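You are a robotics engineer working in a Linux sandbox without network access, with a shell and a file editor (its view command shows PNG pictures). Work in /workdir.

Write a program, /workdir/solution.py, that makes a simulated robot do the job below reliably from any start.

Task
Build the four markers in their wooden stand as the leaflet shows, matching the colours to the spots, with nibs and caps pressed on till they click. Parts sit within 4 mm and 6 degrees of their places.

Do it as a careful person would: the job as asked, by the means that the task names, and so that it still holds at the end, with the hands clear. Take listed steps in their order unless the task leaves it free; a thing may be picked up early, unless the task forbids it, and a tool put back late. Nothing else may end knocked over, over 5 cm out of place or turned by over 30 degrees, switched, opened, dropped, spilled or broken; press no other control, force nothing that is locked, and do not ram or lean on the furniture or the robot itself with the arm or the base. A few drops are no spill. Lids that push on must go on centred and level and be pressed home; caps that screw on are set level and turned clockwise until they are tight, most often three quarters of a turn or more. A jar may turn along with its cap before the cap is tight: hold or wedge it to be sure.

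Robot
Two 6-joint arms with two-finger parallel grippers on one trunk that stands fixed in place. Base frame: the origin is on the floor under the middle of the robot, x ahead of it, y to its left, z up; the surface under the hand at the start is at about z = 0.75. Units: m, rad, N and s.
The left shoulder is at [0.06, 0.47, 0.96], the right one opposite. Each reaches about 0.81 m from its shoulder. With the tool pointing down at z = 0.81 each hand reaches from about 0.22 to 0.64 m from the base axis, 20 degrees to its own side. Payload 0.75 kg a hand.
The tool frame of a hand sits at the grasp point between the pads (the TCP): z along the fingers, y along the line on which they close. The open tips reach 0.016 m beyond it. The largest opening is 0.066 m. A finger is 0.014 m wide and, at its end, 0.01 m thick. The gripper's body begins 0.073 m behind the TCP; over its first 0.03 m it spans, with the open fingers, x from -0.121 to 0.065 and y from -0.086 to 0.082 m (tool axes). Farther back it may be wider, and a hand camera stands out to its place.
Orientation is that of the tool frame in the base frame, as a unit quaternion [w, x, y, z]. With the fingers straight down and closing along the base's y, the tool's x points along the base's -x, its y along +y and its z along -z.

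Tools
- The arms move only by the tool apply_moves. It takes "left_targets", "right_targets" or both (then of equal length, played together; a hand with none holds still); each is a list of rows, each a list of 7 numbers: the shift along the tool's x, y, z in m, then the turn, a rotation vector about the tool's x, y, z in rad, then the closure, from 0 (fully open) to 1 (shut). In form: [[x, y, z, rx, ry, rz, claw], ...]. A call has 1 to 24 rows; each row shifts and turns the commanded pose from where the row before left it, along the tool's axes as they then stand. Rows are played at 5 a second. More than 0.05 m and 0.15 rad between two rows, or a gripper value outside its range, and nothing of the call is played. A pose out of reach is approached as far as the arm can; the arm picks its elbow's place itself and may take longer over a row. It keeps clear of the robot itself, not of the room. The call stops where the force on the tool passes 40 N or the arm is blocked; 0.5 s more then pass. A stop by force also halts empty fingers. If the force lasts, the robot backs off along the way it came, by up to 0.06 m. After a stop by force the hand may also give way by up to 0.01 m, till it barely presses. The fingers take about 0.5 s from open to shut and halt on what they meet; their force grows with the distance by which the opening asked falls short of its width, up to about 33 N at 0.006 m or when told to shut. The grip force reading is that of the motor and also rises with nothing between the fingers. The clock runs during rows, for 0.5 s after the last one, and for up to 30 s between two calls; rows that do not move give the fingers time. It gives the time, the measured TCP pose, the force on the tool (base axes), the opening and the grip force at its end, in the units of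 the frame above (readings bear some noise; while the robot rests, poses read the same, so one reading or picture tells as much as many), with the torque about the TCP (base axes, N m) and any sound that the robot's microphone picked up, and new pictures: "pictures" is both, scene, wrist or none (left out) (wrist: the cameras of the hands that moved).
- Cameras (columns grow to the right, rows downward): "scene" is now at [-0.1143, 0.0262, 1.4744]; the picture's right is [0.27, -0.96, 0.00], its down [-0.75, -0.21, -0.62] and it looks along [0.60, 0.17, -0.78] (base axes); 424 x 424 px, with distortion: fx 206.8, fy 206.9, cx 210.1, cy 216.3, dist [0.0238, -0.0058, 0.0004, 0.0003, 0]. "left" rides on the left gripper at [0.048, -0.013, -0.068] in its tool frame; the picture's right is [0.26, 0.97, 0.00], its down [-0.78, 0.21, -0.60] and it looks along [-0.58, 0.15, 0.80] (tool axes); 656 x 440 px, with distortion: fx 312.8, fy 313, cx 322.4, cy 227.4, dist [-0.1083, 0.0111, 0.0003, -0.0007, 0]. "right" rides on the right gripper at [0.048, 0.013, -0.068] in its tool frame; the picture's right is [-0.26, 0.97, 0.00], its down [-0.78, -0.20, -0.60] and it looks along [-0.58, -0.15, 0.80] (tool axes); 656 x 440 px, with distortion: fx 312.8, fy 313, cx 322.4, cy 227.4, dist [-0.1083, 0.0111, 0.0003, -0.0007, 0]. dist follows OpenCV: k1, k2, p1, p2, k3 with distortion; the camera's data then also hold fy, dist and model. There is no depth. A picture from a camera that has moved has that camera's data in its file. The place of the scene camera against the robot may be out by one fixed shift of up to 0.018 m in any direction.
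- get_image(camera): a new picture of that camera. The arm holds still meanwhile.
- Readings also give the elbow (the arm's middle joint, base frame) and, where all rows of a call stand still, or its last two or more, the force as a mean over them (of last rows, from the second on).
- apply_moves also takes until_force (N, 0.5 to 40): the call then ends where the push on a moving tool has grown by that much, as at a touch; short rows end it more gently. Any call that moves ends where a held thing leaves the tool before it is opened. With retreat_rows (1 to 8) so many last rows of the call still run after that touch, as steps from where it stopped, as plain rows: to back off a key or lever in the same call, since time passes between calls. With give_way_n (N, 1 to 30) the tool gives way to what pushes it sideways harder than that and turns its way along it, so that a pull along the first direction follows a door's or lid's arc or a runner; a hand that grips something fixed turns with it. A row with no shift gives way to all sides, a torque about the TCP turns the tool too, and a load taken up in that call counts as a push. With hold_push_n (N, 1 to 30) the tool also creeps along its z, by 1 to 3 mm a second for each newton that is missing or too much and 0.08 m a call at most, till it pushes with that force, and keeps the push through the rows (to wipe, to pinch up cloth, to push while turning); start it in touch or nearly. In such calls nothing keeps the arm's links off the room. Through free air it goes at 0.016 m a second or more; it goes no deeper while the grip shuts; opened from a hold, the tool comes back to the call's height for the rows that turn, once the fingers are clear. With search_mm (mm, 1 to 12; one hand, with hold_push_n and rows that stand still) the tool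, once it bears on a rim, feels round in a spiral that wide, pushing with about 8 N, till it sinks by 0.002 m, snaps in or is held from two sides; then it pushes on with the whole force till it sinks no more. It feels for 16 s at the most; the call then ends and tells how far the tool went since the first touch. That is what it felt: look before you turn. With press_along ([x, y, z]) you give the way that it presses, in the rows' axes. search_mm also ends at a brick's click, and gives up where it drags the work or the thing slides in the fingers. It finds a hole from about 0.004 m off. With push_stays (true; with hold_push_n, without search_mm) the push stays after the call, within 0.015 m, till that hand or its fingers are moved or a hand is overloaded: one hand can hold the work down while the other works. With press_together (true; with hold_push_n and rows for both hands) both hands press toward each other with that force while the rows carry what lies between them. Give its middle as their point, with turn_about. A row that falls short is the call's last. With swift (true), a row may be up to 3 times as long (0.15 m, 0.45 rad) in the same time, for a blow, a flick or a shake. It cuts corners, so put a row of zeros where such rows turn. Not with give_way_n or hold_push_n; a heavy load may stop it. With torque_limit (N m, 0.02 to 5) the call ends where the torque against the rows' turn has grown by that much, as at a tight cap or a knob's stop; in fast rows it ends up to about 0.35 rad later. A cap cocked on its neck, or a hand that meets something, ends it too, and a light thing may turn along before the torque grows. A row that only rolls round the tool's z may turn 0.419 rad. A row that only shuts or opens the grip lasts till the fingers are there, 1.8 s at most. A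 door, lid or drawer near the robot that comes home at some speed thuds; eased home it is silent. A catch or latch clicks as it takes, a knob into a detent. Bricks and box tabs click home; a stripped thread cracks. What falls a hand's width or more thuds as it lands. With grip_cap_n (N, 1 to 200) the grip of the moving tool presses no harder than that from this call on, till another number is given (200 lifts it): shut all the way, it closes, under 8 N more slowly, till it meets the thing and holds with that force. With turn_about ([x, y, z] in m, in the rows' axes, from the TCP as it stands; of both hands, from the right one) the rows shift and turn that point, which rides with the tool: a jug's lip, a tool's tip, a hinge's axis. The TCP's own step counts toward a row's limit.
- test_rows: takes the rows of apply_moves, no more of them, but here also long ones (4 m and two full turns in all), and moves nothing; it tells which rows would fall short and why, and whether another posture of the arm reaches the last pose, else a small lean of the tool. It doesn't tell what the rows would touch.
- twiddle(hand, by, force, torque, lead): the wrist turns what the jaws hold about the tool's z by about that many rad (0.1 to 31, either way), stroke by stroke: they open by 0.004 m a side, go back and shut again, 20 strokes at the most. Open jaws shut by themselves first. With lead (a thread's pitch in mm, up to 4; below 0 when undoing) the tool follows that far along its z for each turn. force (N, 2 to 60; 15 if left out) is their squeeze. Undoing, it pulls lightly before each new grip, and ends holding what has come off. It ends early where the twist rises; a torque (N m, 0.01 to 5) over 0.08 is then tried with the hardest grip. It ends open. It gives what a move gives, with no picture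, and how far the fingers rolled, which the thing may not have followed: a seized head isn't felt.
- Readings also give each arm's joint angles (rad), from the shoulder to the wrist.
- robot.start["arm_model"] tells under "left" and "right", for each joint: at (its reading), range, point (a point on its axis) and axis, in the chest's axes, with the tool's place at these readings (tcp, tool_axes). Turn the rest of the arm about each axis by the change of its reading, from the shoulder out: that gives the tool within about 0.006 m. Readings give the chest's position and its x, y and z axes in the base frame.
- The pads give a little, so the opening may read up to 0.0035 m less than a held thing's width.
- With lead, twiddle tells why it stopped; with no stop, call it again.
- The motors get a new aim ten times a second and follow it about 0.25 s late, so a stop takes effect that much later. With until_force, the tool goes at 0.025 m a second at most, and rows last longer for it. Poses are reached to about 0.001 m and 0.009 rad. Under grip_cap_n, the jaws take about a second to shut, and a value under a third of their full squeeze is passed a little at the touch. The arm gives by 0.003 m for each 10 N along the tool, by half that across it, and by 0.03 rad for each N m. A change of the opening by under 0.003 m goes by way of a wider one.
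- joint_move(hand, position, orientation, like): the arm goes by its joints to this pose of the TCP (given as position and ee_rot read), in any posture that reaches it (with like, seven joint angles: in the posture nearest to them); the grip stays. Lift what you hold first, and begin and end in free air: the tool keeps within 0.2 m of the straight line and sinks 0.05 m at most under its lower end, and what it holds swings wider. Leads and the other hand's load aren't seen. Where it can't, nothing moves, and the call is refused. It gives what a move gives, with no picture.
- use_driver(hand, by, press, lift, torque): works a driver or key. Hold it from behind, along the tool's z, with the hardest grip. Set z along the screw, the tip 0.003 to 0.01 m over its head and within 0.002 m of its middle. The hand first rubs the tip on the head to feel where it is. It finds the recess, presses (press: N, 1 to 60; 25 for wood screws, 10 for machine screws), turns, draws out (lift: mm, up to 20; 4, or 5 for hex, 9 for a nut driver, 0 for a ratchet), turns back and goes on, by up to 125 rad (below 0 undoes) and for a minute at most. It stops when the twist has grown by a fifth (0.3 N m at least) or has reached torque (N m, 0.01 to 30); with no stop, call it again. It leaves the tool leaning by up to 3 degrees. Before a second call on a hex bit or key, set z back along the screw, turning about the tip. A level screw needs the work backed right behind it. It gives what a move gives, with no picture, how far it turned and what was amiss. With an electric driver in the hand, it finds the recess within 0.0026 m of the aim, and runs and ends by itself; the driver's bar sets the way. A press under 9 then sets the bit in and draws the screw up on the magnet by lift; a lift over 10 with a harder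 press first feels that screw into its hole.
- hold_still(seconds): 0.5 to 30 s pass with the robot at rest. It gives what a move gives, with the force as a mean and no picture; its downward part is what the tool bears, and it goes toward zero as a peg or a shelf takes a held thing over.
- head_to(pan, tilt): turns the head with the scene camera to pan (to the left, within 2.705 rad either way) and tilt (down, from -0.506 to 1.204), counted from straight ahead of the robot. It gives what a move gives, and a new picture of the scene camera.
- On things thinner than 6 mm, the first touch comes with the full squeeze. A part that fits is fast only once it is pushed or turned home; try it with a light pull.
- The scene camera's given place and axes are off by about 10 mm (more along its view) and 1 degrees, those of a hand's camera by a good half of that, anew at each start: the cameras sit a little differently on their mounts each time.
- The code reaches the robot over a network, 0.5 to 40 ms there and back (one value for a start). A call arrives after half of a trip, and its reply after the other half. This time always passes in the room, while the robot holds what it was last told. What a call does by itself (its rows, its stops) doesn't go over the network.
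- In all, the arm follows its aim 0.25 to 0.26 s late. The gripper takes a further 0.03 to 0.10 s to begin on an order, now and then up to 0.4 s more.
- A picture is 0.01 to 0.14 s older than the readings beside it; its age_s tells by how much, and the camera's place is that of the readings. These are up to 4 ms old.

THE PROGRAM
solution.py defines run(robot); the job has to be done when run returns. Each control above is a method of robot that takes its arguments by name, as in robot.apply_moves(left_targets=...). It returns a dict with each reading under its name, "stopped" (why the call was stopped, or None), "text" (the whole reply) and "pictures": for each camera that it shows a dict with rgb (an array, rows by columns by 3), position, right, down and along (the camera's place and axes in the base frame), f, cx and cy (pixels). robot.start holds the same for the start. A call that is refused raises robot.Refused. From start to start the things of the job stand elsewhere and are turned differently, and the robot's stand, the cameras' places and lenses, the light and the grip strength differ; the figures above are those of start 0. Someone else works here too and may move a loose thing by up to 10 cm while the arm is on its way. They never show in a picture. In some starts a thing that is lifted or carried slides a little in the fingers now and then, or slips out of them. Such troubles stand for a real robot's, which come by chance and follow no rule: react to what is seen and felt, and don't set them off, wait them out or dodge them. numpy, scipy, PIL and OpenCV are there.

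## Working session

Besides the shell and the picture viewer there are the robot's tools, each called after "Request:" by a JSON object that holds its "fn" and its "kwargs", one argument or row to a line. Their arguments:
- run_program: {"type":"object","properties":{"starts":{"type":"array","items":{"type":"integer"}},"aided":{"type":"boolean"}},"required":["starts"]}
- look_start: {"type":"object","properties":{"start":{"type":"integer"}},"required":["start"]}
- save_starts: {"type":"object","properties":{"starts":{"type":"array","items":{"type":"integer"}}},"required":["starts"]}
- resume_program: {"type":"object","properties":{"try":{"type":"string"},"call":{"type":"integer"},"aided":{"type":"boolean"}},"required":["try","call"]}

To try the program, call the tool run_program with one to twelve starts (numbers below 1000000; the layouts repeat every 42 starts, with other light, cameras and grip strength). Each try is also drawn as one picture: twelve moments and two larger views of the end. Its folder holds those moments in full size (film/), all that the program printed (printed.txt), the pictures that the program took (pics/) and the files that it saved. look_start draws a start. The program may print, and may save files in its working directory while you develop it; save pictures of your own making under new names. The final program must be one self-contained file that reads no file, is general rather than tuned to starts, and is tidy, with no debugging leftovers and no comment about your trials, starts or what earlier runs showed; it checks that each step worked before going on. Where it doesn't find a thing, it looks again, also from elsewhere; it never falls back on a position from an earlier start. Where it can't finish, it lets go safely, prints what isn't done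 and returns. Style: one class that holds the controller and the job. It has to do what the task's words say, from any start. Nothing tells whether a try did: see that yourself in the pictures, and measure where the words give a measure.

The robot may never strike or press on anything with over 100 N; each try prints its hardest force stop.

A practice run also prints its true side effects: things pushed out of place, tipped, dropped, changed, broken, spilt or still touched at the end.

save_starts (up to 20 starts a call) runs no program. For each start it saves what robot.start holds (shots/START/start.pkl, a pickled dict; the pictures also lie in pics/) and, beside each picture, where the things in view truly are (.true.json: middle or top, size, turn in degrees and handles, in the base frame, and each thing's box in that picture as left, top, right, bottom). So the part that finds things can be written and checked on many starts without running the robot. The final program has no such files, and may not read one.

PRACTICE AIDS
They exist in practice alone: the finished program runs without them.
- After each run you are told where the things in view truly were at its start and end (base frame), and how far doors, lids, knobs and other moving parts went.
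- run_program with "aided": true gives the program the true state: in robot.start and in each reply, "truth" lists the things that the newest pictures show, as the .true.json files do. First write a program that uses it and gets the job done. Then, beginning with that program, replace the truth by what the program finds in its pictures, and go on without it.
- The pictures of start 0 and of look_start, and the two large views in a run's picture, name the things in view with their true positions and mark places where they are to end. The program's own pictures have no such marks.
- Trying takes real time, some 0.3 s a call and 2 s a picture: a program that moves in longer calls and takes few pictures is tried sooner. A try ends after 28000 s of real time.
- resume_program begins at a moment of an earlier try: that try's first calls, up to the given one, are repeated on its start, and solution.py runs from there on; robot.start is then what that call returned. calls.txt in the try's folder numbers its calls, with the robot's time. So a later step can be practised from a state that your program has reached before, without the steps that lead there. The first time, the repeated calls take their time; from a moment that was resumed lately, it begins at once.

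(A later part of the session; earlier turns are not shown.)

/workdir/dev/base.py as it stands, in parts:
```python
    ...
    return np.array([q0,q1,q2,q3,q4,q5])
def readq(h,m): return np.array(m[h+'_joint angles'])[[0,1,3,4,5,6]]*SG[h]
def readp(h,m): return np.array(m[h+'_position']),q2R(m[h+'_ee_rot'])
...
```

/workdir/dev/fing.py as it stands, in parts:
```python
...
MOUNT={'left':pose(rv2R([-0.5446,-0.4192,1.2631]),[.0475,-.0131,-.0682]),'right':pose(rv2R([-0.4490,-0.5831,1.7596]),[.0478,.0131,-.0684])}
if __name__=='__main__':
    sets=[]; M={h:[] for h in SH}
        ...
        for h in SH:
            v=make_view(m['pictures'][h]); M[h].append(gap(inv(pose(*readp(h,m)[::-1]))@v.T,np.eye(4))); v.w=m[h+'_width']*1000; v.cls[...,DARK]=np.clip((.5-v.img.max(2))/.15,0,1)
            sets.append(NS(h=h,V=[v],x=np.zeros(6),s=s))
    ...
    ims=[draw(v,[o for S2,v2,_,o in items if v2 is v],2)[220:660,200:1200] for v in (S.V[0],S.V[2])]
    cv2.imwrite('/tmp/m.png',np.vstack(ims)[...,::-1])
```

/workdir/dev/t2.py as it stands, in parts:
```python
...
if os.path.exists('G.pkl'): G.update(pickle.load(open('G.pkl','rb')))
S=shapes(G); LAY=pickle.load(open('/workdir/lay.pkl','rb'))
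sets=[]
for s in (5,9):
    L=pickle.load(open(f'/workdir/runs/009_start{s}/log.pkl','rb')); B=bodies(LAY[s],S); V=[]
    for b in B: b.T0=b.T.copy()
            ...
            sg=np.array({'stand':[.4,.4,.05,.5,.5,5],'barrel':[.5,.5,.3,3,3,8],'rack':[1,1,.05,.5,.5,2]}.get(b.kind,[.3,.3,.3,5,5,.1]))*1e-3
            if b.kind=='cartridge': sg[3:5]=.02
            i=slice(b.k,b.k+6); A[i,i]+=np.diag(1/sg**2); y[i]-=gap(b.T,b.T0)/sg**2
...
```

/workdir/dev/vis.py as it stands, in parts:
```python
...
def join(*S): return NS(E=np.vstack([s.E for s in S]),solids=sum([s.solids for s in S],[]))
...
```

```bash
mkdir -p /workdir/src && cd /workdir/src && cat > a_head.py <<'E'
"""Builds the four markers of the kit in their wooden stand.

One Kalman filter holds the errors of both arms and their cameras and the pose of every thing of
the kit. It is fed by fitting the outlines of the things to the pictures of the hand cameras.
The arms are steered joint by joint, allowing for their sag and play.
"""
from itertools import permutations, product
from types import SimpleNamespace as Record

import cv2
import numpy as np
from numpy.linalg import inv, norm, solve
from scipy.spatial.transform import Rotation

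MM, DEG = 1e-3, np.pi / 180
TABLE = 0.75
UP = np.array([0.0, 0.0, 1.0])

# ---------------------------------------------------------------------------------- rigid motions


def turn(vector):
    return cv2.Rodrigues(np.array(vector, float))[0]


def pose(position=(0, 0, 0), axes=np.eye(3)):
    T = np.eye(4)
    T[:3, :3], T[:3, 3] = axes, position
    return T


def motion(step):
    """The pose made by a shift and a rotation vector."""
    return pose(step[:3], turn(step[3:]))


def step_between(A, B):
    """Shift and rotation vector from pose A to pose B, in the axes of A."""
    T = inv(A) @ B
    return np.r_[T[:3, 3], Rotation.from_matrix(T[:3, :3]).as_rotvec()]


def upright(position=(0, 0, 0), yaw=0.0):
    return pose(position, turn(UP * yaw))


def raised(T, height):
    return pose(UP * height) @ T


def yaw_of(T):
    return np.arctan2(T[1, 0] - T[0, 1], T[0, 0] + T[1, 1])


def apply(T, points):
    return np.asarray(points) @ T[:3, :3].T + T[:3, 3]


def adjoint(T):
    R = T[:3, :3]
    return np.block([[R, np.cross(T[:3, 3], R.T).T], [np.zeros((3, 3)), R]])


def tool_axes(yaw, tilt):
    """Fingers down, swung forward by tilt with the camera below them, then turned by yaw."""
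    return turn(UP * yaw) @ turn([0, np.pi - tilt, 0])


def ramp(x, zero, one):
    return np.clip((x - zero) / (one - zero), 0, 1)


# --------------------------------------------------------------------------------------- the arms

SHOULDER = {"left": np.array([0.06, 0.47, 0.96]), "right": np.array([0.06, -0.47, 0.96])}
JOINT_SIGNS = {"left": np.array([-1, 1, 1, -1, 1, -1]), "right": np.ones(6)}
CAMERA_MOUNT = {"left": [0.0474, -0.0127, -0.0682, -0.5438, -0.4179, 1.2641],
                "right": [0.0474, 0.0127, -0.0682, -0.4481, -0.5825, 1.7593]}
JOINT_RANGE = np.array([[-3.05, -1.81, 0.035, -3.05, -1.83, -3.05],
                        [3.05, 1.22, 3.1, 3.05, 2.19, 3.05]])
JOINT_AXES = np.eye(3)[[2, 1, 1, 2, 1, 2]]
UPPER_ARM, FOREARM, HAND = np.array([0.06, 0, 0.3]), 0.3, 0.1997
FULL_OPENING = 0.066


def chain(side, q):
    """The tool's pose, each joint's axis and a point on it, and the weight's lever about it."""
    R, place, axes, points = np.eye(3), SHOULDER[side], [], []
    for axis, angle, link in zip(JOINT_AXES, q, (0 * UP, UPPER_ARM, FOREARM * UP, 0 * UP, 0 * UP, HAND * UP)):
        R = R @ turn(axis * angle)
        axes.append(R @ axis)
        points.append(place)
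        place = place + R @ link
    axes, points = np.array(axes), np.array(points)
    masses = ((1.2, points[2], 2), (1.0, points[3], 3), (0.9, place - 0.1 * R[:, 2] - 0.01 * R[:, 0], 6))
    load = sum(kg * np.sum(np.cross(UP, at - points) * axes, 1) * (np.arange(6) < joints)
               for kg, at, joints in masses)
    return Record(T=pose(place, R), axes=axes, points=points, load=load)


def joints_for(side, T, near=np.zeros(6)):
    """The joint angles for a tool pose, with the wrist bent the way of near; None out of reach."""
    wrist = T[:3, 3] - HAND * T[:3, 2] - SHOULDER[side]
    upper, kink = norm(UPPER_ARM), np.arctan2(UPPER_ARM[0], UPPER_ARM[2])
    cosine = (wrist @ wrist - upper ** 2 - FOREARM ** 2) / (2 * upper * FOREARM)
    if abs(cosine) > 1:
        return None
    elbow = np.arccos(cosine)
    waist = np.arctan2(wrist[1], wrist[0])
    lean = (np.arctan2(norm(wrist[:2]), wrist[2])
            - np.arctan2(FOREARM * np.sin(elbow), upper + FOREARM * cosine))
    M = (turn(UP * waist) @ turn([0, lean + elbow, 0])).T @ T[:3, :3]
    postures = [np.array([waist, lean - kink, elbow + kink, np.arctan2(s * M[1, 2], s * M[0, 2]),
                          s * np.arccos(np.clip(M[2, 2], -1, 1)), np.arctan2(s * M[2, 1], -s * M[2, 0])])
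                for s in (1, -1)]
    return min(postures, key=lambda q: norm(q - near))


def joint_lag(load, heading):
    """How far each joint comes to rest beyond its command: sag by weight, less friction."""
    sag = np.array([0, 1.5, 0, 0, -1, 0]) + np.array([0, 22, 8, 100, 75, 0]) * load
    friction = np.array([2.7, 7.5, 5.5, 4, 4, 5.5]) + np.array([0, 12, 3.5, 25, 25, 0]) * abs(load)
    return (sag - heading * friction) * 1e-3


# ----------------------------------------------------------------------------------------- shapes

ORANGE, PURPLE, GREEN, BLUE, VIVID, WOOD, DARK, WHITE, OWN = range(9)
COLOUR_NAMES = ("orange", "purple", "green", "blue")
AROUND = np.array([[np.cos(a), np.sin(a)] for a in (np.arange(32) + 0.5) * np.pi / 16])


def ring(z, half_x, half_y=None, corner=None):
    """A rounded rectangle at height z, or a circle."""
    half_y, corner = half_y or half_x, corner or half_x
    outline = np.sign(AROUND) * [half_x - corner, half_y - corner] + 1.002 * corner * AROUND
    return np.c_[outline, np.full(len(AROUND), z)]


def edge_samples(start, end, normals, colours):
    """Rows of point, direction, the normals and colours of the faces on both sides, and length."""
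    length = norm(end - start)
    count = int(np.ceil(length / (3 * MM)))
    return [[*(start + (k + 0.5) / count * (end - start)), *(end - start) / length,
             *normals[0], *normals[1], *colours, length / count] for k in range(count)]


def loft(*levels):
    """A shape through outlines in mm, each given with the colour of the faces above it."""
    V = np.array([outline for outline, _ in levels], float) * MM
    colours = [levels[0][1]] + [colour for _, colour in levels]
    before = np.roll(V, 1, axis=1)
    sides = np.cross((V - before)[1:] + (V - before)[:-1], np.diff(V + before, axis=0))
    sides /= norm(sides, axis=2, keepdims=True)
    flat = np.tile(UP, (1, V.shape[1], 1))
    N = np.concatenate([-flat, sides, flat])
    edges, solids = [], []
    for k, outline in enumerate(V):
        tall = k + 1 < len(V) and V[k + 1, 0, 2] - outline[0, 2] > 1.5 * MM
        for j, corner in enumerate(outline):
            edges += edge_samples(before[k, j], corner, N[k:k + 2, j], colours[k:k + 2])
            if tall:
                edges += edge_samples(V[k + 1, j], corner, N[k + 1, [j, (j + 1) % len(outline)]],
                                      2 * [colours[k + 1]])
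        if tall:
            walls = np.c_[sides[k], np.sum(sides[k] * outline, 1)][::1 if len(outline) < 8 else 2]
            solids.append(np.vstack([walls, [*UP, V[k + 1, 0, 2]], [*-UP, -outline[0, 2]]]))
    low, high = V.min((0, 1)), V.max((0, 1))
    return Record(edges=np.array(edges), solids=solids, middle=(low + high) / 2, radius=norm(high - low) / 2)


def wooden_block(half_x, half_y, height):
    return loft((ring(0, half_x, half_y, 3.3), WOOD), (ring(height - 0.4, half_x, half_y, 3.3), WOOD),
                (ring(height, half_x - 0.4, half_y - 0.4, 2.9), WOOD))


def stand_shape():
    shape = wooden_block(110, 37.5, 36)
    for spot in SPOTS:
        rim = ring(0.1, 8.95) * MM + spot
        for start, end in zip(np.roll(rim, 1, axis=0), rim):
            shape.edges = np.vstack([shape.edges, edge_samples(start, end, (UP, UP), (WOOD, VIVID))])
    return shape


def finger_shape(sign):
    """A finger with its tip on y = 0; only the flanks near the tip are exact enough to be fitted."""
    levels = []
    for z, back, front, inner, outer in FINGER_SECTIONS:
        corners = np.array([[front, inner, z], [front, outer, z], [back, outer, z], [back, inner, z]])
        levels.append(((corners * [1, sign, 1])[::sign], DARK))
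    shape = loft(*levels)
    shape.edges = shape.edges[shape.edges[:, 2] > -18 * MM]
    return shape


FINGER_SECTIONS = ((-68, -28, 30, 4, 26), (-48, -26, 32, 4.5, 26), (-34, -20, 17.5, 4.7, 23),
                   (-19, -14.0, 14.0, 3.25, 16.3), (15, -2.0, 7.9, 0, 1.5))
SPOTS = np.array([[x, -21.5, 36] for x in (-81, -27, 27, 81)]) * MM
HOLES = np.array([[x, 8, 36] for x in (-81, -27, 27, 81)]) * MM
RACK_COLUMNS = np.array([-75, -25, 25, 75]) * MM
RACK_ROWS = {"cap": (-60 * MM, 20 * MM), "nib": (0, 20 * MM), "cartridge": (60 * MM, 5 * MM)}
SHAPES = {
    "stand": stand_shape(),
    "rack": wooden_block(79.8, 94.8, 24.7),
    "barrel": loft((ring(0, 9.4, 9.4, 3.1), OWN), (ring(0.5, 9.9, 9.9, 3.6), OWN),
                   (ring(51.8, 9.9, 9.9, 3.6), WHITE), (ring(66, 9.9, 9.9, 3.6), OWN),
                   (ring(79.8, 9.9, 9.9, 3.6), OWN), (ring(79.8, 7.35), OWN), (ring(87, 7.35), OWN),
                   (ring(88, 6.35), OWN)),
    "cartridge": loft((ring(0, 3), OWN), (ring(1.9, 4.9), OWN), (ring(92.1, 4.9), OWN), (ring(94, 3), OWN)),
    "nib": loft((ring(0, 10.05), DARK), (ring(25.7, 10.05), DARK), (ring(25.7, 6.3), DARK), (ring(36, 6.3), DARK),
                (ring(44.2, 2.9), WHITE), (ring(49, 2.5), WHITE), (ring(54, 0.6), WHITE)),
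    "cap": loft((ring(0, 9.9), OWN), (ring(36, 9.9), OWN), (ring(38, 7.9), OWN)),
}

# --------------------------------------------------------------------------------------- pictures


def make_view(picture):
    """A picture with its lens and, for each pixel, how well it fits each colour."""
    image = cv2.GaussianBlur(picture["rgb"].astype(np.float32) / 255, (0, 0), 0.6)
    hue, sat, val = cv2.split(cv2.cvtColor(image, cv2.COLOR_RGB2HSV))

    def near(centre, width):
        return ramp(abs((hue - centre + 180) % 360 - 180), width + 8, width) * ramp(val, 0.08, 0.16)

    maps = [near(19, 10) * ramp(sat, 0.48, 0.58), near(275, 22) * ramp(sat, 0.2, 0.32),
            near(98, 22) * ramp(sat, 0.3, 0.42), near(216, 14) * ramp(sat, 0.45, 0.56)]
    maps += [np.max(maps, 0), near(38, 18) * ramp(sat, 0.08, 0.16) * ramp(sat, 0.65, 0.55),
             ramp(val, 0.6, 0.42) * ramp(sat * val, 0.16, 0.1), ramp(sat, 0.25, 0.15) * ramp(val, 0.35, 0.5)]
    lens = np.array([[picture["f"], 0, picture["cx"]], [0, picture["fy"], picture["cy"]], [0, 0, 1]])
    return Record(image=image, maps=np.array(maps, np.float32), lens=lens, dist=np.array(picture["dist"], float))


def project(view, points):
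    """Pixels of points given in the camera's axes."""
    x, y = np.moveaxis(points[..., :2] / np.maximum(points[..., 2:], MM), -1, 0)
    r2 = np.minimum(x * x + y * y, 3.5)
    k1, k2, p1, p2, k3 = view.dist
    gain = 1 + r2 * (k1 + r2 * (k2 + r2 * k3))
    bent = np.stack([x * gain + 2 * p1 * x * y + p2 * (r2 + 2 * x * x),
                     y * gain + 2 * p2 * x * y + p1 * (r2 + 2 * y * y)], -1)
    return bent * np.diag(view.lens)[:2] + view.lens[:2, 2]


def in_picture(view, pixels):
    return np.all((pixels > 4) & (pixels < np.array(view.image.shape[1::-1]) - 5), axis=-1)


def on_level(view, eye, pixels, z):
    """Where the rays of the pixels from the camera pose eye meet the height z."""
    flat = cv2.undistortPoints(np.array(pixels, float).reshape(-1, 1, 2), view.lens, view.dist)[:, 0]
    rays = np.c_[flat, np.ones(len(flat))] @ eye[:3, :3].T
    return eye[:3, 3] + rays * ((z - eye[2, 3]) / np.minimum(rays[:, 2:], -0.01))


def sample(image, pixels):
    return cv2.remap(image, pixels.astype(np.float32), None, cv2.INTER_LINEAR, borderMode=cv2.BORDER_REPLICATE)


def blobs(view, colour):
    """The pixels of each patch of a colour."""
    _, labels, stats, _ = cv2.connectedComponentsWithStats((view.maps[colour] > 0.5).astype(np.uint8))
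    patches = []
    for label, (x, y, width, height, area) in enumerate(stats):
        if label and area >= 15:
            patches.append(np.argwhere(labels[y:y + height, x:x + width] == label)[:, ::-1] + [x, y])
    return patches


def hidden(eye, points, things):
    """Which points the things hide from the place eye."""
    covered = np.zeros(len(points), bool)
    rays = points - eye
    for thing in things:
        middle = apply(thing.T, thing.shape.middle) - eye
        along = np.clip(rays @ middle / np.sum(rays * rays, 1), 0, 1)
        close = np.flatnonzero(~covered & (norm(along[:, None] * rays - middle, axis=1) < thing.shape.radius))
        if not len(close):
            continue
        start, ways = (eye - thing.T[:3, 3]) @ thing.T[:3, :3], rays[close] @ thing.T[:3, :3]
        for walls in thing.shape.solids:
            rate = ways @ walls[:, :3].T + 1e-12
            reach = (walls[:, 3] - 0.4 * MM - walls[:, :3] @ start) / rate
            enter = np.where(rate < 0, reach, 0).max(1, initial=0)
            covered[close] |= enter < np.where(rate > 0, reach, 1).min(1, initial=1)
    return covered


def visible_edges(view, eye, thing, things):
    """The outline of a thing as the camera at pose eye should see it."""
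    E, seen = thing.shape.edges, inv(eye) @ thing.T
    sight = inv(seen)[:3, 3] - E[:, :3]
    sight /= norm(sight, axis=1, keepdims=True)
    first, second = np.sum(sight * E[:, 6:9], 1), np.sum(sight * E[:, 9:12], 1)
    rim = (first > 0) != (second > 0)
    border = (first > 0.1) & (second > 0.1) & (E[:, 12] != E[:, 13])
    flipped = np.where(rim, second > 0, np.isin(E[:, 13], (OWN, VIVID)) | (E[:, 12] == WHITE))
    keep = np.flatnonzero(rim | border)
    points = apply(seen, E[keep, :3])
    keep = keep[(points[:, 2] > 0.5 * norm(points[:, :2], axis=1)) & in_picture(view, project(view, points))]
    keep = keep[~hidden(eye[:3, 3], apply(thing.T, E[keep, :3]), things)]
    E, flipped = E[keep], flipped[keep]
    pixels = project(view, apply(seen, E[:, :3]))
    tangents = (project(view, apply(seen, E[:, :3] + 1e-4 * E[:, 3:6])) - pixels) * 1e4
    scale = norm(tangents, axis=1) + 1e-9
    colours = np.where(flipped, E[:, 13], E[:, 12]).astype(int)
    return Record(points=E[:, :3], pixels=pixels, length=scale * E[:, 14],
                  normals=tangents[:, ::-1] * [1, -1] * (np.where(flipped, -1, 1) / scale)[:, None],
                  colours=np.where(colours == OWN, thing.colour, colours))


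def find_edges(view, edges, reach):
    """Adds, for each outline point, the four best steps of colour across it within reach pixels."""
    offsets = np.arange(-reach - 3, reach + 3.1, 0.5)
    across = edges.pixels[:, None] + offsets[:, None] * edges.normals[:, None]
    along = (edges.normals[:, ::-1] * [1, -1])[:, None]
    profile = sum(sample(view.image, across + k * along) for k in (-1, 0, 1)) / 3
    slope = norm(profile[:, 2:] - profile[:, :-2], axis=2)
    fit = np.zeros(across.shape[:2])
    for colour in set(edges.colours):
        fit[edges.colours == colour] = sample(view.maps[colour], across[edges.colours == colour])
    before, peak, after = slope[:, 4:-6], slope[:, 5:-5], slope[:, 6:-4]
    score = (((peak >= before) & (peak > after)) * peak ** 2 / (peak ** 2 + 0.04 ** 2)
             * (0.03 + 0.97 * fit[:, 2:-10]) * (1 - 0.85 * fit[:, 10:-2]))
    where = offsets[6:-6] + np.clip(0.25 * (before - after) / np.minimum(before - 2 * peak + after, -1e-9), -1, 1)
    best = np.argsort(-score, axis=1)[:, :4]
    edges.found, edges.score = np.take_along_axis(where, best, 1), np.take_along_axis(score, best, 1)


def edge_errors(view, seen, edges, blur):
    """Distance to the found edges, its weight, and its change with a step of the thing."""
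    points = apply(seen, edges.points)
    pixels = project(view, points)
    gain = np.stack([np.sum((project(view, points + 1e-5 * axis) - pixels) * edges.normals, 1) * 1e5
                     for axis in seen[:3, :3].T], 1)
    errors = edges.found - np.sum((pixels - edges.pixels) * edges.normals, 1)[:, None]
    weights = edges.score * np.exp(-0.5 * (errors / blur) ** 2)
    total = weights.sum(1)
    return (np.sum(weights * errors, 1) / (total + 1e-9), total / (total + 0.1),
            np.c_[gain, np.cross(edges.points, gain)])


E
cat > b_filter.py <<'E'
def spread(shift, tilt, lift=None, spin=None):
    """Standard deviations of a pose, from mm and degrees."""
    return np.r_[np.array([shift, shift, shift if lift is None else lift]) * MM,
                 np.array([tilt, tilt, tilt if spin is None else spin]) * DEG]


class MarkerBuilder:
    def __init__(self, robot):
        self.robot = robot
        self.state, self.covariance = np.zeros(0), np.zeros((0, 0))
        self.frames, self.parts = [], []
        self.stand = self.rack = None
        self.arms = [self.add_arm(side) for side in SHOULDER]
        self.read(robot.start)

    # ---------------------------------------------------------------------------------- the filter

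    def add_slots(self, deviations):
        slots = len(self.state) + np.arange(len(deviations))
        self.state = np.pad(self.state, (0, len(slots)))
        self.covariance = np.pad(self.covariance, (0, len(slots)))
        self.covariance[slots, slots] = np.square(deviations)
        return slots

    def add_frame(self, kind, parent, base, deviations, shape=None, colour=VIVID):
        frame = Record(kind=kind, parent=parent, base=base, slots=self.add_slots(deviations), T=None,
                       shape=shape, colour=colour, lost=False)
        self.frames.append(frame)
        return frame

    def add_arm(self, side):
        arm = Record(kind="arm", side=side, parent=None, shape=None, held=None, T=None, q=np.zeros(6),
                     command=None, heading=np.zeros(6), trim=np.zeros((2, 6)), opening=FULL_OPENING,
                     offsets=self.add_slots([0.02, 0.015, 0.015, 0.04, 0.04, 0.06]),
                     flex=self.add_slots([0, 0.006, 0.012, 0.05, 0.05, 0]), drift=self.add_slots(DRIFT))
        self.frames.append(arm)
        arm.camera = self.add_frame("camera", arm, motion(CAMERA_MOUNT[side]), spread(3.6, 0.3, 6, 0.4))
        arm.fingers = [self.add_frame("finger", arm, pose(), spread(0.15, 0.1), finger_shape(sign), DARK)
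                       for sign in (1, -1)]
        return arm

    def joint_error(self, arm, load):
        """True joint angles less their readings."""
        return self.state[arm.offsets] + self.state[arm.flex] * load + self.state[arm.drift]

    def refresh(self):
        """Works out every frame's pose T in the base frame."""
        def locate(frame):
            if frame.T is None:
                frame.T = frame.base @ motion(self.state[frame.slots])
                if frame.parent:
                    frame.T = locate(frame.parent) @ frame.T
            return frame.T

        for frame in self.frames:
            frame.T = None
        for arm in self.arms:
            arm.chain = chain(arm.side, arm.q + self.joint_error(arm, arm.load))
            arm.T = arm.chain.T
        for frame in self.frames:
            locate(frame)

    def sensitivity(self, frame):
        """The twist of a frame, about the base's origin, for each entry of the state."""
        if frame is None:
            return np.zeros((6, len(self.state)))
        J = self.sensitivity(frame.parent)
        if frame.kind == "arm":
            screws = np.c_[np.cross(frame.chain.points, frame.chain.axes), frame.chain.axes].T
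            J[:, frame.offsets], J[:, frame.drift], J[:, frame.flex] = screws, screws, screws * frame.load
        else:
            J[:, frame.slots] = adjoint(frame.T)
        return J

    def relative_sensitivity(self, frame, other):
        return adjoint(inv(frame.T)) @ (self.sensitivity(frame) - self.sensitivity(other))

    def absorb(self, H, information):
        """Shrinks the covariance by a measurement that the state has already followed."""
        PH = self.covariance @ H.T
        self.covariance -= PH @ solve(np.eye(len(H)) + information @ H @ PH, information) @ PH.T
        self.covariance = (self.covariance + self.covariance.T) / 2
        for frame in self.frames:
            if frame.kind != "arm":
                frame.base = frame.base @ motion(self.state[frame.slots])
                self.state[frame.slots] = 0

    def loosen(self, thing, deviations, axes=None):
        """Allows for a thing having moved, along its own axes or the given ones."""
        M = np.eye(6) if axes is None else np.kron(np.eye(2), thing.T[:3, :3].T @ axes)
        self.covariance[np.ix_(thing.slots, thing.slots)] += M @ np.diag(np.square(deviations)) @ M.T

    def put(self, thing, parent, base, deviations, axes=None):
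        """Forgets where a thing was and sets it anew on a parent frame."""
        thing.parent, thing.base, thing.lost = parent, base, False
        self.covariance[thing.slots, :] = self.covariance[:, thing.slots] = 0
        self.refresh()
        self.loosen(thing, deviations, axes)

    def attach(self, thing, parent):
        """Lets a thing ride on another frame from now on."""
        M = np.eye(len(self.state))
        M[thing.slots] = self.relative_sensitivity(thing, parent)
        self.covariance = M @ self.covariance @ M.T
        thing.parent, thing.base = parent, inv(parent.T) @ thing.T if parent else thing.T

    def read(self, reply):
        """Takes in the readings; the errors that no model explains fade as a joint travels."""
        for arm in self.arms:
            q = np.delete(reply[arm.side + "_joint angles"], 2) * JOINT_SIGNS[arm.side]
            kept = np.exp(-abs(q - arm.q) / 0.3 - 0.1 * (abs(q - arm.q) > 1e-3))
            self.state[arm.drift] *= kept
            self.covariance[arm.drift, :] *= kept[:, None]
            self.covariance[:, arm.drift] *= kept
            self.covariance[arm.drift, arm.drift] += (1 - kept ** 2) * DRIFT ** 2
            arm.q, arm.load, arm.width = q, chain(arm.side, q).load, reply[arm.side + "_width"]
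            for finger, sign in zip(arm.fingers, (1, -1)):
                finger.base[1, 3] += sign * (arm.width - getattr(finger, "width", 0)) / 2
                finger.width = arm.width
        self.refresh()

    # -------------------------------------------------------------------------------------- seeing

    def solids(self):
        return [frame for frame in self.frames if frame.shape and not frame.lost]

    def match(self, view, thing, least=0.55):
        """Fits a thing's outline to a picture and keeps the fit if it is good enough.

        Returns the share of the outline that was found, or None if too little of it is in view.
        """
        camera, before = view.camera, self.state.copy()
        blur, share = None, None
        while blur is None or blur > 0.8:
            edges = visible_edges(view, camera.T, thing, self.solids())
            if edges.length.sum() < 40:
                share = None
                break
            H = self.relative_sensitivity(thing, camera)
            PH = self.covariance @ H.T
            S = H @ PH
            if blur is None:
                edges.found = edges.score = np.zeros((len(edges.points), 1))
                J = edge_errors(view, inv(camera.T) @ thing.T, edges, 1)[2]
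                blur = np.clip(3 * np.sqrt(np.percentile(np.sum(J @ S * J, 1), 85)), 3, 26)
            blur = max(blur / 2, 0.8)
            find_edges(view, edges, int(2.5 * blur) + 2)
            for _ in range(3):
                error, weight, J = edge_errors(view, inv(camera.T) @ thing.T, edges, blur)
                share = np.average(weight, weights=edges.length)
                weight = weight * np.minimum(edges.length / 6, 1) / blur ** 2
                # The outline may look wider or narrower as a whole, and no model is exact.
                common = J.T @ weight / (weight.sum() + 1 / 0.25 ** 2)
                A = J.T @ (J * weight[:, None]) - np.outer(common, J.T @ weight)
                b = J.T @ (weight * error) - common * (weight @ error)
                damping = inv(np.eye(6) + A * spread(0.1, 0.05) ** 2)
                A, b = damping @ A, damping @ b
                dual = solve(np.eye(6) + A @ S, b + A @ H @ (self.state - before))
                self.state = before + PH @ dual
                self.refresh()
        if share is not None and dual @ S @ dual > 30:
            share = 0.0
        if share is not None and share >= least:
            self.absorb(H, A)
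        else:
            self.state = before
            self.refresh()
        return share

E
sed -i 's/^FULL_OPENING = 0.066/FULL_OPENING = 0.066\nDRIFT = np.array([1.2, 1.2, 1.5, 2, 2, 2]) * 1e-3/' a_head.py
cat > /workdir/dev/off1.py <<'E'
import pickle,sys,time
exec(open('/workdir/src/a_head.py').read()+open('/workdir/src/b_filter.py').read())
np.set_printoptions(precision=1,suppress=True,linewidth=200,formatter={'float':'{:6.1f}'.format})
LAY=pickle.load(open('/workdir/lay.pkl','rb'))
def truth_pose(t):
    R=turn(UP*t['yaw']*DEG)
    if t['name'].endswith('barrel') and t['tilt']>45: R=R@turn([-np.pi/2,0,0])
    return pose(np.array(t['centre'])-R[:,2]*t['size'][2]/2,R)
def draw(B,view,sc=2):
    im=cv2.resize((view.image*255).astype(np.uint8),None,fx=sc,fy=sc,interpolation=cv2.INTER_CUBIC)
    for t in B.solids():
        if t.kind=='finger':
            if t.parent is not view.camera.parent: continue
            g=np.mgrid[0:656:6,0:440:6].reshape(2,-1).T; f=cv2.undistortPoints(g.astype(float)[:,None],view.lens,view.dist)[:,0]
            for p in g[hidden(view.camera.T[:3,3],apply(view.camera.T,np.c_[f,np.ones(len(f))]),[t])]: cv2.circle(im,tuple(int(x) for x in p*sc),1,(0,120,255),-1)
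        e=visible_edges(view,view.camera.T,t,B.solids())
        if not len(e.points): continue
        find_edges(view,e,3); _,w,_=edge_errors(view,inv(view.camera.T)@t.T,e,.8)
        for p,k in zip(e.pixels,w): cv2.circle(im,tuple(int(round(x)) for x in (p+.5)*sc-.5),1,(0,255,0) if k>.5 else (255,0,0),-1)
    return im
if __name__=='__main__':
  for s in (5,9):
    L=pickle.load(open(f'/workdir/runs/009_start{s}/log.pkl','rb')); st=pickle.load(open(f'/workdir/shots/{s}/start.pkl','rb'))
    B=MarkerBuilder(Record(start=st))
    for arm in B.arms:
        v=make_view(st['pictures'][arm.side]); v.camera=arm.camera
        print([B.match(v,f) for f in arm.fingers],step_between(motion(CAMERA_MOUNT[arm.side]),arm.camera.base)*1000)
    T=LAY[s]; m=np.median([truth_pose(t)[:3,3] for t in T if t['name'].endswith('nib')],0)
    rack=B.add_frame('rack',None,pose([m[0],m[1],.75]),spread(10,.05,.1,3),SHAPES['rack']); things=[rack]
    for t in T:
        k=t['name'].split()[-1]; c=t['name'].split()[0]; c=COLOUR_NAMES.index(c) if c in COLOUR_NAMES else DARK
        P=truth_pose(t); f=B.add_frame(k,*( (rack,inv(rack.base)@P,spread(.4,.7,.1)) if k in RACK_ROWS else (None,P,spread(10,.05,.1,3) if k=='stand' else np.array([3e-3,1e-4,3e-3,.005,.03,.005]))),SHAPES[k],c); f.P=P
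        things.insert(1 if k=='stand' else len(things),f)
    B.refresh(); n=0
    for e in L:
        if e['tag']!='pic': continue
        B.read(e['m']); h,pic=list(e['m']['pictures'].items())[0]; arm=[a for a in B.arms if a.side==h][0]
        t0=time.time(); v=make_view(pic); v.camera=arm.camera; T0=arm.camera.T.copy()
        r=[B.match(v,f) for f in things]
        print(h[0],' '.join(' -' if x is None else '%2d'%(x*99) for x in r),'jump',step_between(T0,arm.camera.T)*1000,'%.1fs'%(time.time()-t0))
        n+=1
        if n==8 and s==9: cv2.imwrite('/tmp/m.png',draw(B,v)[...,::-1])
    for arm in B.arms: print(B.state[arm.offsets]*1000,B.state[arm.flex]*1000,step_between(motion(CAMERA_MOUNT[arm.side]),arm.camera.base)*1000)
    for f in things[1:8]: print(f.kind,(apply(f.T,f.shape.middle)-apply(f.P,f.shape.middle))*1000)
E
cd /workdir/dev; python off1.py
```

```text
[np.float64(0.8611937704525356), np.float64(0.8544690327867942)] [   1.9   -1.8    8.1    7.4    1.8    0.4]
[np.float64(0.8992397995767535), np.float64(0.8803148690398654)] [  -4.6   -1.5    7.3   12.1   -2.2    3.4]
l 82 87 77 84 73  - 82 87 58  - 73  -  -  -  -  -  - jump [   0.1    0.2   -0.2   18.4   20.7  -37.9] 0.9s
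l 73 87  -  -  -  - 81 69  -  -  -  -  -  -  -  -  - jump [   1.3    0.0    0.0   -3.6   -7.5  -10.4] 0.3s
l 73 77  - 88  - 83  - 88  - 76 71 88 73 74 73 72 80 jump [   0.4   -0.3   -0.1    0.6   -5.1   -2.4] 0.6s
l  - 87 69  - 70  - 82  - 60  -  -  -  -  -  -  -  - jump [   0.6   -1.0   -0.4   -3.0   -0.7    2.0] 0.2s
l 70 87  -  -  -  - 80 82  -  -  -  -  -  -  -  -  - jump [  -0.1    0.2    0.6   -2.7    1.7   -3.9] 0.2s
l 77 88 71  -  -  - 80 67 60  -  -  -  -  -  -  -  - jump [   0.5   -0.1    0.3   -1.1    1.8    0.8] 0.3s
l 79 87  - 89  - 86  - 87  - 79 76 81 72 70 68 81 74 jump [  -0.3    0.7    0.4   -4.4    0.5   -1.4] 0.5s
l 72 86  - 89  - 84  - 88  - 76 68  - 46  - 53  -  - jump [   0.0    0.2    1.0   -1.1   -2.8   -0.2] 0.4s
l 68 84 73 72  -  - 81  - 57  - 83  -  -  -  -  -  - jump [   0.0    0.3    0.5   -1.6    2.4   -2.8] 0.3s
l 72 78 51  -  -  - 79 86  -  - 66 80 56 78 52 54 72 jump [   0.1    0.1   -0.0   -2.3    0.5   -0.6] 0.4s
l 61 87 71  -  -  - 82  - 50  -  -  -  -  -  -  -  - jump [  -0.1   -0.3   -0.3    0.8   -0.7   -0.2] 0.2s
l  - 83 75  - 69  - 58  - 73  -  -  -  -  -  -  -  - jump [   0.4    0.7    0.2    0.5    1.4   -0.2] 0.2s
l  -  - 72  - 64  - 60  - 80  -  -  -  -  -  -  -  - jump [  -0.4    0.2   -0.3   -1.2   -2.1   -0.5] 0.2s
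l 72 77 77  4 79  - 72 75 60  -  -  -  -  -  -  -  - jump [   0.1    0.0    0.3   -1.1   -1.5   -0.6] 0.3s
l  - 88 73  - 75  - 69  - 65  -  -  -  -  -  -  -  - jump [   0.8   -0.2   -0.3    0.9    1.1    0.8] 0.2s
l 71  -  - 88  - 81  - 88  - 75 76 79 78 75 81 86 80 jump [  -0.3   -0.3   -0.1    0.8   -0.6    0.8] 0.4s
l 79  -  - 87  - 79  - 86  - 75 81 80 77 81 70 79 76 jump [   0.5   -0.2   -0.2   -0.5    1.1    1.6] 0.5s
r 81 76  - 85  - 73  -  -  - 65 64 85 64 80 64 81 64 jump [   0.8    0.0    1.9  -11.7    4.9   21.0] 0.6s
r 76 78  - 84  - 72  - 81  - 61 64  - 67 79 61 76 65 jump [  -0.9   -0.4    1.0    1.1    6.9    8.6] 0.5s
r 76 84 68 84  - 68 77 78 34 56 73  - 70 72 64 70  - jump [   0.7    0.1   -0.6   -2.0    3.0    0.9] 0.5s
r 77 66  - 85  - 64  - 79  - 65 60  - 74 74 73 77 69 jump [   0.1   -1.4   -0.5   -0.6   -1.4    3.1] 0.5s
r 68 79  - 86  - 76  - 80  - 65 75 85 75 79 74 80 74 jump [   0.9    0.6    0.9   -4.3   -1.2    2.3] 0.5s
r 74 69 54 86 42 71 73 81 24 61 68  - 69 67 70 78 70 jump [   0.4    0.4    0.7   -2.0    5.3    0.6] 0.5s
r 77 69  - 85  - 71 60 78  - 63 77 84 77 65 75 82 69 jump [  -0.2    0.0   -0.2   -1.5   -1.2    0.9] 0.5s
r 82 77  - 87  - 73  -  -  - 65 70 84 68 79 71  - 66 jump [   0.0   -1.4   -0.8    2.8   -0.8   -2.4] 0.4s
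r 65 87 71  - 55  - 74  - 46  -  -  -  -  -  -  -  - jump [   0.0   -0.5   -0.4    1.9   -0.4   -0.5] 0.3s
r 82 84  -  -  -  - 67 80  -  - 77  -  -  -  -  -  - jump [   0.3    0.3   -0.1   -0.6    0.6    1.9] 0.2s
r  - 85 72  - 65  - 77  - 35  -  -  -  -  -  -  -  - jump [   0.1   -0.6   -0.1    2.8    1.5   -0.9] 0.2s
r 78 81 48  -  -  - 67 73  -  - 70  -  -  -  -  -  - jump [  -0.0   -0.0    0.2   -0.1    0.1   -0.1] 0.3s
[  17.2    4.2   -0.6  -34.8    9.6  -21.8] [   0.0   -3.2    2.6    0.2  -31.7    0.0] [   2.5   -3.2    8.1   -8.3   -3.5   -1.6]
[  -1.6    3.5   -2.4    8.0   -9.2   16.1] [   0.0   -4.3   14.8   26.2    7.8    0.0] [  -5.3   -2.8    7.4   -3.6    5.1    6.8]
stand [   0.9    0.1   -0.1]
barrel [   0.0    0.0    0.0]
cartridge [   1.0    0.2   -0.0]
barrel [  -0.8    0.4    0.1]
cartridge [   1.1    0.5   -0.1]
barrel [   0.2   -0.3    0.0]
cartridge [   0.9    0.2   -0.2]
[np.float64(0.899864626330433), np.float64(0.8736938796505154)] [   2.4    0.6    6.2    3.4    0.4    0.7]
[np.float64(0.8977698953378693), np.float64(0.8853175072469429)] [   4.0    3.3    2.2    3.2   -2.9   -3.1]
l 80 89 79 88 82  - 83 88 61  - 73  -  -  -  -  -  - jump [  -0.4    3.0   -0.4   27.5   48.5  -91.6] 0.6s
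l 75 86  -  -  -  -  -  -  -  -  -  -  -  -  -  -  - jump [  -0.2   -0.4   -0.5    1.9   -6.0   -9.3] 0.2s
l 79 82  - 88  - 82  - 87  - 72 72 86 72 83 67 78 76 jump [   0.9   -0.8   -0.0   -4.5   -3.4   -3.0] 0.4s
l  - 86 68  - 68  - 76  - 58  -  -  -  -  -  -  -  - jump [  -0.0   -0.8    0.1    0.7    5.4    2.2] 0.2s
l 75 87  -  -  -  - 76  -  -  -  -  -  -  -  -  -  - jump [  -0.7    0.3    0.9   -1.1    2.5   -5.8] 0.2s
l 81 86 73  -  -  - 79 86 60  -  -  -  -  -  -  -  - jump [  -0.3    0.1    0.0   -0.9    0.3   -2.7] 0.2s
l 76 86  - 88  - 87  - 87  - 84 73  - 73  - 72  - 75 jump [  -0.4   -0.2    0.5    0.9   -1.3   -1.4] 0.4s
l 64 83  - 87  - 87  - 89  - 85  -  -  -  -  - 26  - jump [  -1.1    0.1    1.3   -1.1   -8.3   -0.8] 0.3s
l 75 86 63 89  -  - 76 83  -  -  -  -  -  -  -  -  - jump [  -1.2    0.1    0.2    0.7    0.0   -7.4] 0.3s
l 60 76  -  -  -  - 78  -  - 65 70 76 59 81 58 56 82 jump [  -0.8   -0.5   -0.6   -0.3   -3.5   -2.6] 0.4s
l 73 88 71  -  -  - 82  -  -  -  -  -  -  -  -  -  - jump [   0.3   -0.4    0.1   -0.2   -0.3    4.1] 0.2s
l  - 76 73  - 80  - 62  - 79  -  -  -  -  -  -  -  - jump [   0.3    0.2    0.0    1.1    0.3    0.7] 0.3s
l  -  - 64  - 73  - 58  - 82  -  -  -  -  -  -  -  - jump [  -0.2   -0.2    0.0    0.0   -1.5    1.3] 0.2s
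l  - 74 75  - 76  - 74  - 62  -  -  -  -  -  -  -  - jump [  -0.4   -0.8    0.4   -0.1   -1.1   -1.2] 0.2s
l  - 84 71  - 77  - 69  - 64  -  -  -  -  -  -  -  - jump [  -0.4   -0.2   -0.5    3.1   -1.3   -2.8] 0.2s
l 68 81  - 88  - 86  - 88  - 83 71 84 76 81 79 86 82 jump [   1.1    0.2   -0.4    0.4    2.2   -0.4] 0.4s
l 77  -  - 88  - 86  - 86  - 82 77 79 77 85 70 84 78 jump [  -0.5   -0.1    0.1   -0.1   -0.1   -1.0] 0.4s
r 80 80  - 88  - 84  -  -  - 68 74 58 69 84 71 86 72 jump [  -7.1    1.1    4.1  -13.1    6.9  -67.0] 0.4s
r 77 80  - 88  - 77  - 86  - 66 69  - 67 89 68 73 66 jump [   0.1   -0.7   -1.1   -7.9    5.1    9.5] 0.4s
r 75 74 49 87  - 73 80 83  - 63 70  - 66 84 64  - 67 jump [  -0.8   -0.4   -0.1   -1.8    6.3    4.5] 0.4s
r 78 81  - 86  - 66  - 88  - 73 63  - 79 80 79 86 74 jump [   0.3   -1.7   -0.3   -0.8   -2.5    7.0] 0.5s
r 70 83  - 88  - 83  -  -  - 75 78 86 81 89 79 89 81 jump [   0.1    0.9    0.6   -5.8   -2.3    3.8] 0.4s
r 74 78 57 88 67 78 77 86 34 70 67 85 76 77 76 41 77 jump [   0.7    0.5    0.9   -3.4    6.2    1.4] 0.5s
r 75 67  - 86  - 83  - 87  - 79 78 85 84 82 81 86 78 jump [  -0.6   -0.1    0.2   -0.8   -2.4   -0.2] 0.5s
r 79 77  - 86  - 81  -  -  - 68 71 50 69  - 74  - 75 jump [   0.3   -1.9   -0.6    2.2   -0.6   -2.5] 0.3s
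r 82 86  -  -  -  -  - 59  -  -  -  -  -  -  -  -  - jump [   0.4   -0.5   -0.3    2.8   -0.2   -0.6] 0.2s
r 82 88  -  -  -  -  - 87  -  - 80  -  -  -  -  -  - jump [   0.1   -0.5    0.2    1.2   -1.5    2.5] 0.2s
r  - 86 74  - 78  - 84  - 68  -  -  -  -  -  -  -  - jump [   0.4    0.2   -0.0    0.9    0.7   -0.7] 0.2s
r 76 84  -  -  -  -  -  7  -  - 77  -  -  -  -  -  - jump [   1.1   -0.1    0.2   -0.9    2.0    1.0] 0.2s
[  13.1    5.0   -1.1  -43.0   18.4  -78.8] [   0.0   -6.9    2.0   10.4   -4.6    0.0] [   3.4   -1.0    6.4  -12.6   -9.9   -3.2]
[  -3.5    8.5   -1.9   -7.6   30.2  -54.0] [   0.0   -8.1   14.5    7.9  -10.3    0.0] [   3.9    1.6    2.5  -14.4   -2.8   -0.4]
stand [  -3.4   -1.5   -0.1]
barrel [  -2.5   -1.6    0.1]
cartridge [  -4.4   -2.0   -0.1]
barrel [  -2.2   -1.4    0.2]
cartridge [  -4.9   -1.7   -0.2]
barrel [  -3.0   -2.1    0.2]
cartridge [  -4.1   -2.0   -0.1]
```

```bash
cd /workdir/dev; cat > off2.py <<'E'
import pickle,sys,time
src=open('/workdir/dev/off1.py').read().split("if __name__")[0].replace("open('/workdir/src/b_filter.py').read()","open('/workdir/src/b_filter.py').read().replace('self.absorb(H, A)','self.absorb(H, A); ST.append((view.camera.parent.side,dual@S@dual,weight@error**2,weight.sum()))')")
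exec(src); ST=[]
def go(s,fs,k1):
    ST.clear()
    L=LOG[s]; st=pickle.load(open(f'/workdir/shots/{s}/start.pkl','rb'))
    B=MarkerBuilder(Record(start=st))
    def mv(p):
        p=dict(p); p['f']*=fs; p['fy']*=fs; p['dist']=np.array(p['dist'])+[k1,0,0,0,0]; return make_view(p)
    T=LAY[s]; m=np.median([truth_pose(t)[:3,3] for t in T if t['name'].endswith('nib')],0)
    rack=B.add_frame('rack',None,pose([m[0],m[1],.75]),spread(10,.05,.1,3),SHAPES['rack']); things=[rack]
    for t in T:
        k=t['name'].split()[-1]; c=t['name'].split()[0]; c=COLOUR_NAMES.index(c) if c in COLOUR_NAMES else DARK
        P=truth_pose(t); f=B.add_frame(k,*( (rack,inv(rack.base)@P,spread(.4,.7,.1)) if k in RACK_ROWS else (None,P,spread(10,.05,.1,3) if k=='stand' else np.array([3e-3,1e-4,3e-3,.005,.03,.005]))),SHAPES[k],c); f.P=P
        things.insert(1 if k=='stand' else len(things),f)
    B.refresh()
    for e in L:
        if e['tag']!='pic': continue
        B.read(e['m']); h,pic=list(e['m']['pictures'].items())[0]; arm=[a for a in B.arms if a.side==h][0]
        v=mv(pic); v.camera=arm.camera
        r=[B.match(v,f,.45) for f in things]
    for h in SHOULDER:
        X=np.array([x[1:] for x in ST if x[0]==h]); print(s,h,fs,k1,'n',len(X),'prior %.0f'%X[:,0].sum(),'rms %.3f'%np.sqrt(X[:,1].sum()/X[:,2].sum()),end=' | ')
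    print()
LOG={s:pickle.load(open(f'/workdir/runs/009_start{s}/log.pkl','rb')) for s in(5,9)}
for s in(5,9):
    for fs,k1 in((.99,0),(1,0),(1.01,0),(1,-.008),(1,.008)): go(s,fs,k1)
E
python off2.py
```

```text
5 left 0.99 0 n 130 prior 126 rms 0.343 | 5 right 0.99 0 n 122 prior 111 rms 0.366 | 
5 left 1 0 n 132 prior 70 rms 0.330 | 5 right 1 0 n 123 prior 51 rms 0.337 | 
5 left 1.01 0 n 131 prior 101 rms 0.336 | 5 right 1.01 0 n 122 prior 84 rms 0.364 | 
5 left 1 -0.008 n 132 prior 317 rms 0.421 | 5 right 1 -0.008 n 122 prior 157 rms 0.418 | 
5 left 1 0.008 n 130 prior 281 rms 0.410 | 5 right 1 0.008 n 121 prior 151 rms 0.413 | 
9 left 0.99 0 n 120 prior 143 rms 0.328 | 9 right 0.99 0 n 113 prior 112 rms 0.344 | 
9 left 1 0 n 121 prior 85 rms 0.313 | 9 right 1 0 n 114 prior 67 rms 0.316 | 
9 left 1.01 0 n 122 prior 129 rms 0.335 | 9 right 1.01 0 n 114 prior 99 rms 0.343 | 
9 left 1 -0.008 n 120 prior 386 rms 0.415 | 9 right 1 -0.008 n 114 prior 156 rms 0.383 | 
9 left 1 0.008 n 118 prior 382 rms 0.407 | 9 right 1 0.008 n 112 prior 162 rms 0.372 | 
```

View /tmp/m.png

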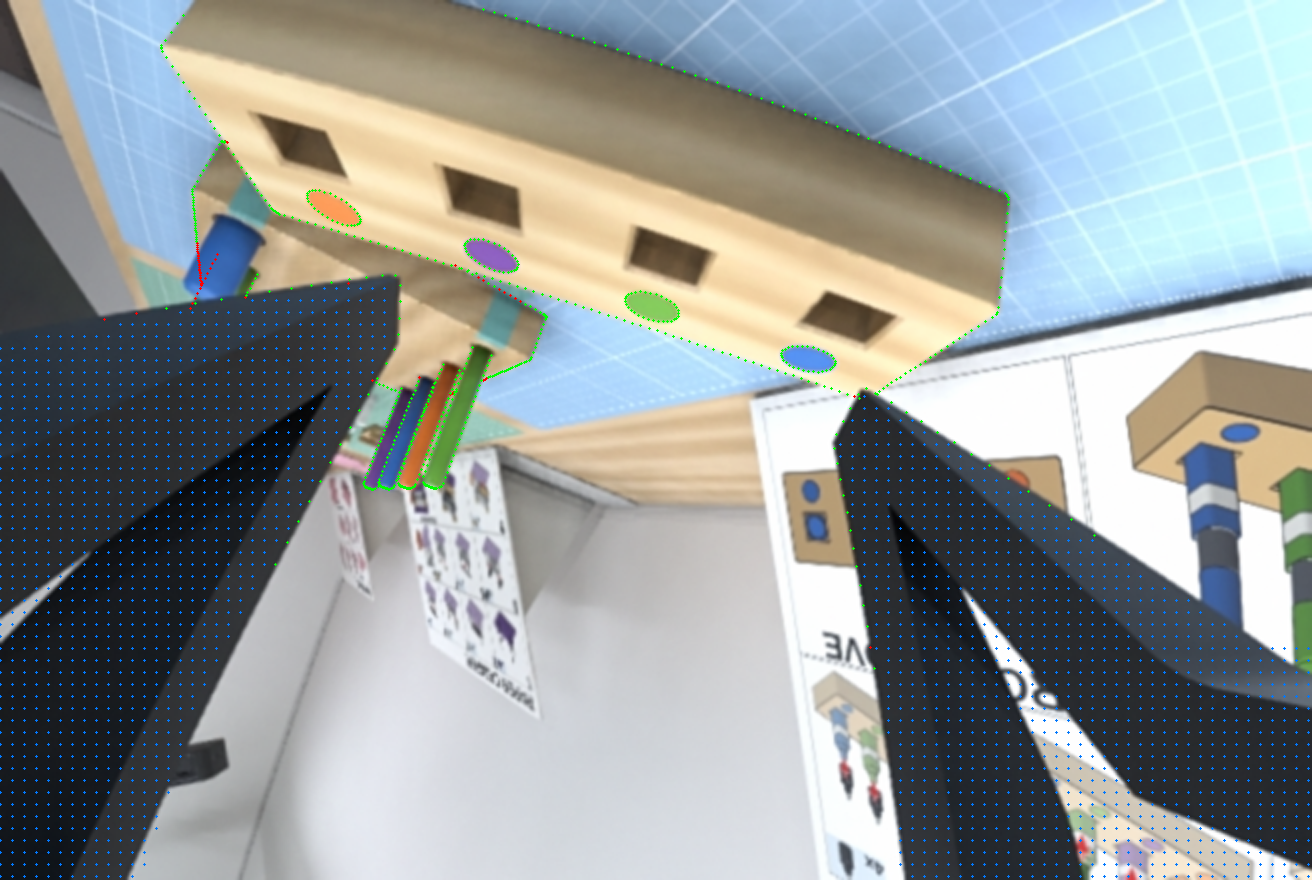

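```bash
cd /workdir/dev; cat > off3.py <<'E'
src=open('/workdir/dev/off2.py').read().split("LOG={")[0].replace("r=[B.match(v,f,.45) for f in things]","r=[B.match(v,f,.45) for f in things]; hook(B,v,things,r)")
exec(src); LOG={s:pickle.load(open(f'/workdir/runs/009_start{s}/log.pkl','rb')) for s in(5,9)}
OUT=[]
def hook(B,v,things,r):
    st=things[1]
    if not r[1] or r[1]<.7: return
    g=np.mgrid[-10:26:.15,-18:18:.15]
    for k in range(4):
        P=np.stack([g[1]+HOLES[k,0]*1000,g[0],0*g[0]+36],-1)*MM; Pw=apply(st.T,P); Pc=apply(inv(v.camera.T),Pw); uv=project(v,Pc)
        if in_picture(v,uv).all() and not hidden(v.camera.T[:3,3],Pw[::40,::40].reshape(-1,3)+[0,0,1e-3],B.solids()).any():
            d=v.camera.T[:3,3]-Pw[120,120]; OUT.append((norm(d)**2/d[2],sample(v.image,uv)))
go(5,1,0); go(9,1,0)
OUT.sort(key=lambda x:x[0]); ims=[o[1] for o in OUT[:7]]+[np.mean([o[1] for o in OUT[:40]],0)]
m=ims[-1].mean(2); print('y prof',np.round(m[:,100:140].mean(1)[::4],2).tolist()); print('x prof',np.round(m[100:140].mean(0)[::4],2).tolist())
for im in ims:
    for a in(-11,11):
        i=int(round((a+18)/.15)); im[i,::4]=[1,0,0]; im[::4,i]=[1,0,0]
cv2.imwrite('/tmp/m.png',(np.vstack([np.hstack(ims[:4]),np.hstack(ims[4:])])[...,::-1]*255).astype(np.uint8))
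E
python off3.py
```

```text
5 left 1 0 n 132 prior 70 rms 0.330 | 5 right 1 0 n 123 prior 51 rms 0.337 | 
9 left 1 0 n 121 prior 85 rms 0.313 | 9 right 1 0 n 114 prior 67 rms 0.316 | 
y prof [0.7099999785423279, 0.7099999785423279, 0.7200000286102295, 0.7300000190734863, 0.7300000190734863, 0.7400000095367432, 0.7400000095367432, 0.75, 0.7400000095367432, 0.7099999785423279, 0.6600000262260437, 0.6000000238418579, 0.5, 0.38999998569488525, 0.3199999928474426, 0.28999999165534973, 0.2800000011920929, 0.27000001072883606, 0.27000001072883606, 0.25999999046325684, 0.25999999046325684, 0.25, 0.25, 0.23999999463558197, 0.23000000417232513, 0.23000000417232513, 0.23999999463558197, 0.23999999463558197, 0.23999999463558197, 0.23999999463558197, 0.23999999463558197, 0.23999999463558197, 0.23999999463558197, 0.23999999463558197, 0.23999999463558197, 0.23999999463558197, 0.23999999463558197, 0.23000000417232513, 0.23000000417232513, 0.23000000417232513, 0.2199999988079071, 0.2199999988079071, 0.2199999988079071, 0.2199999988079071, 0.2199999988079071, 0.23000000417232513, 0.25999999046325684, 0.3700000047683716, 0.5099999904632568, 0.6399999856948853, 0.7200000286102295, 0.75, 0.75, 0.75, 0.75, 0.7599999904632568, 0.7599999904632568, 0.7599999904632568, 0.7599999904632568, 0.7599999904632568]
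x prof [0.7099999785423279, 0.7099999785423279, 0.7099999785423279, 0.7099999785423279, 0.7099999785423279, 0.7099999785423279, 0.7099999785423279, 0.7099999785423279, 0.7099999785423279, 0.6800000071525574, 0.6299999952316284, 0.5400000214576721, 0.41999998688697815, 0.3100000023841858, 0.25999999046325684, 0.25, 0.23999999463558197, 0.23999999463558197, 0.23999999463558197, 0.23000000417232513, 0.23000000417232513, 0.23000000417232513, 0.23000000417232513, 0.23000000417232513, 0.23000000417232513, 0.23000000417232513, 0.23000000417232513, 0.23999999463558197, 0.23999999463558197, 0.23999999463558197, 0.23999999463558197, 0.23999999463558197, 0.23999999463558197, 0.23999999463558197, 0.23999999463558197, 0.23999999463558197, 0.25, 0.25, 0.25999999046325684, 0.25999999046325684, 0.25999999046325684, 0.27000001072883606, 0.27000001072883606, 0.2800000011920929, 0.28999999165534973, 0.3100000023841858, 0.3499999940395355, 0.4300000071525574, 0.5199999809265137, 0.5899999737739563, 0.6499999761581421, 0.6899999976158142, 0.7099999785423279, 0.7099999785423279, 0.7099999785423279, 0.7099999785423279, 0.7099999785423279, 0.7099999785423279, 0.7099999785423279, 0.7099999785423279]
```

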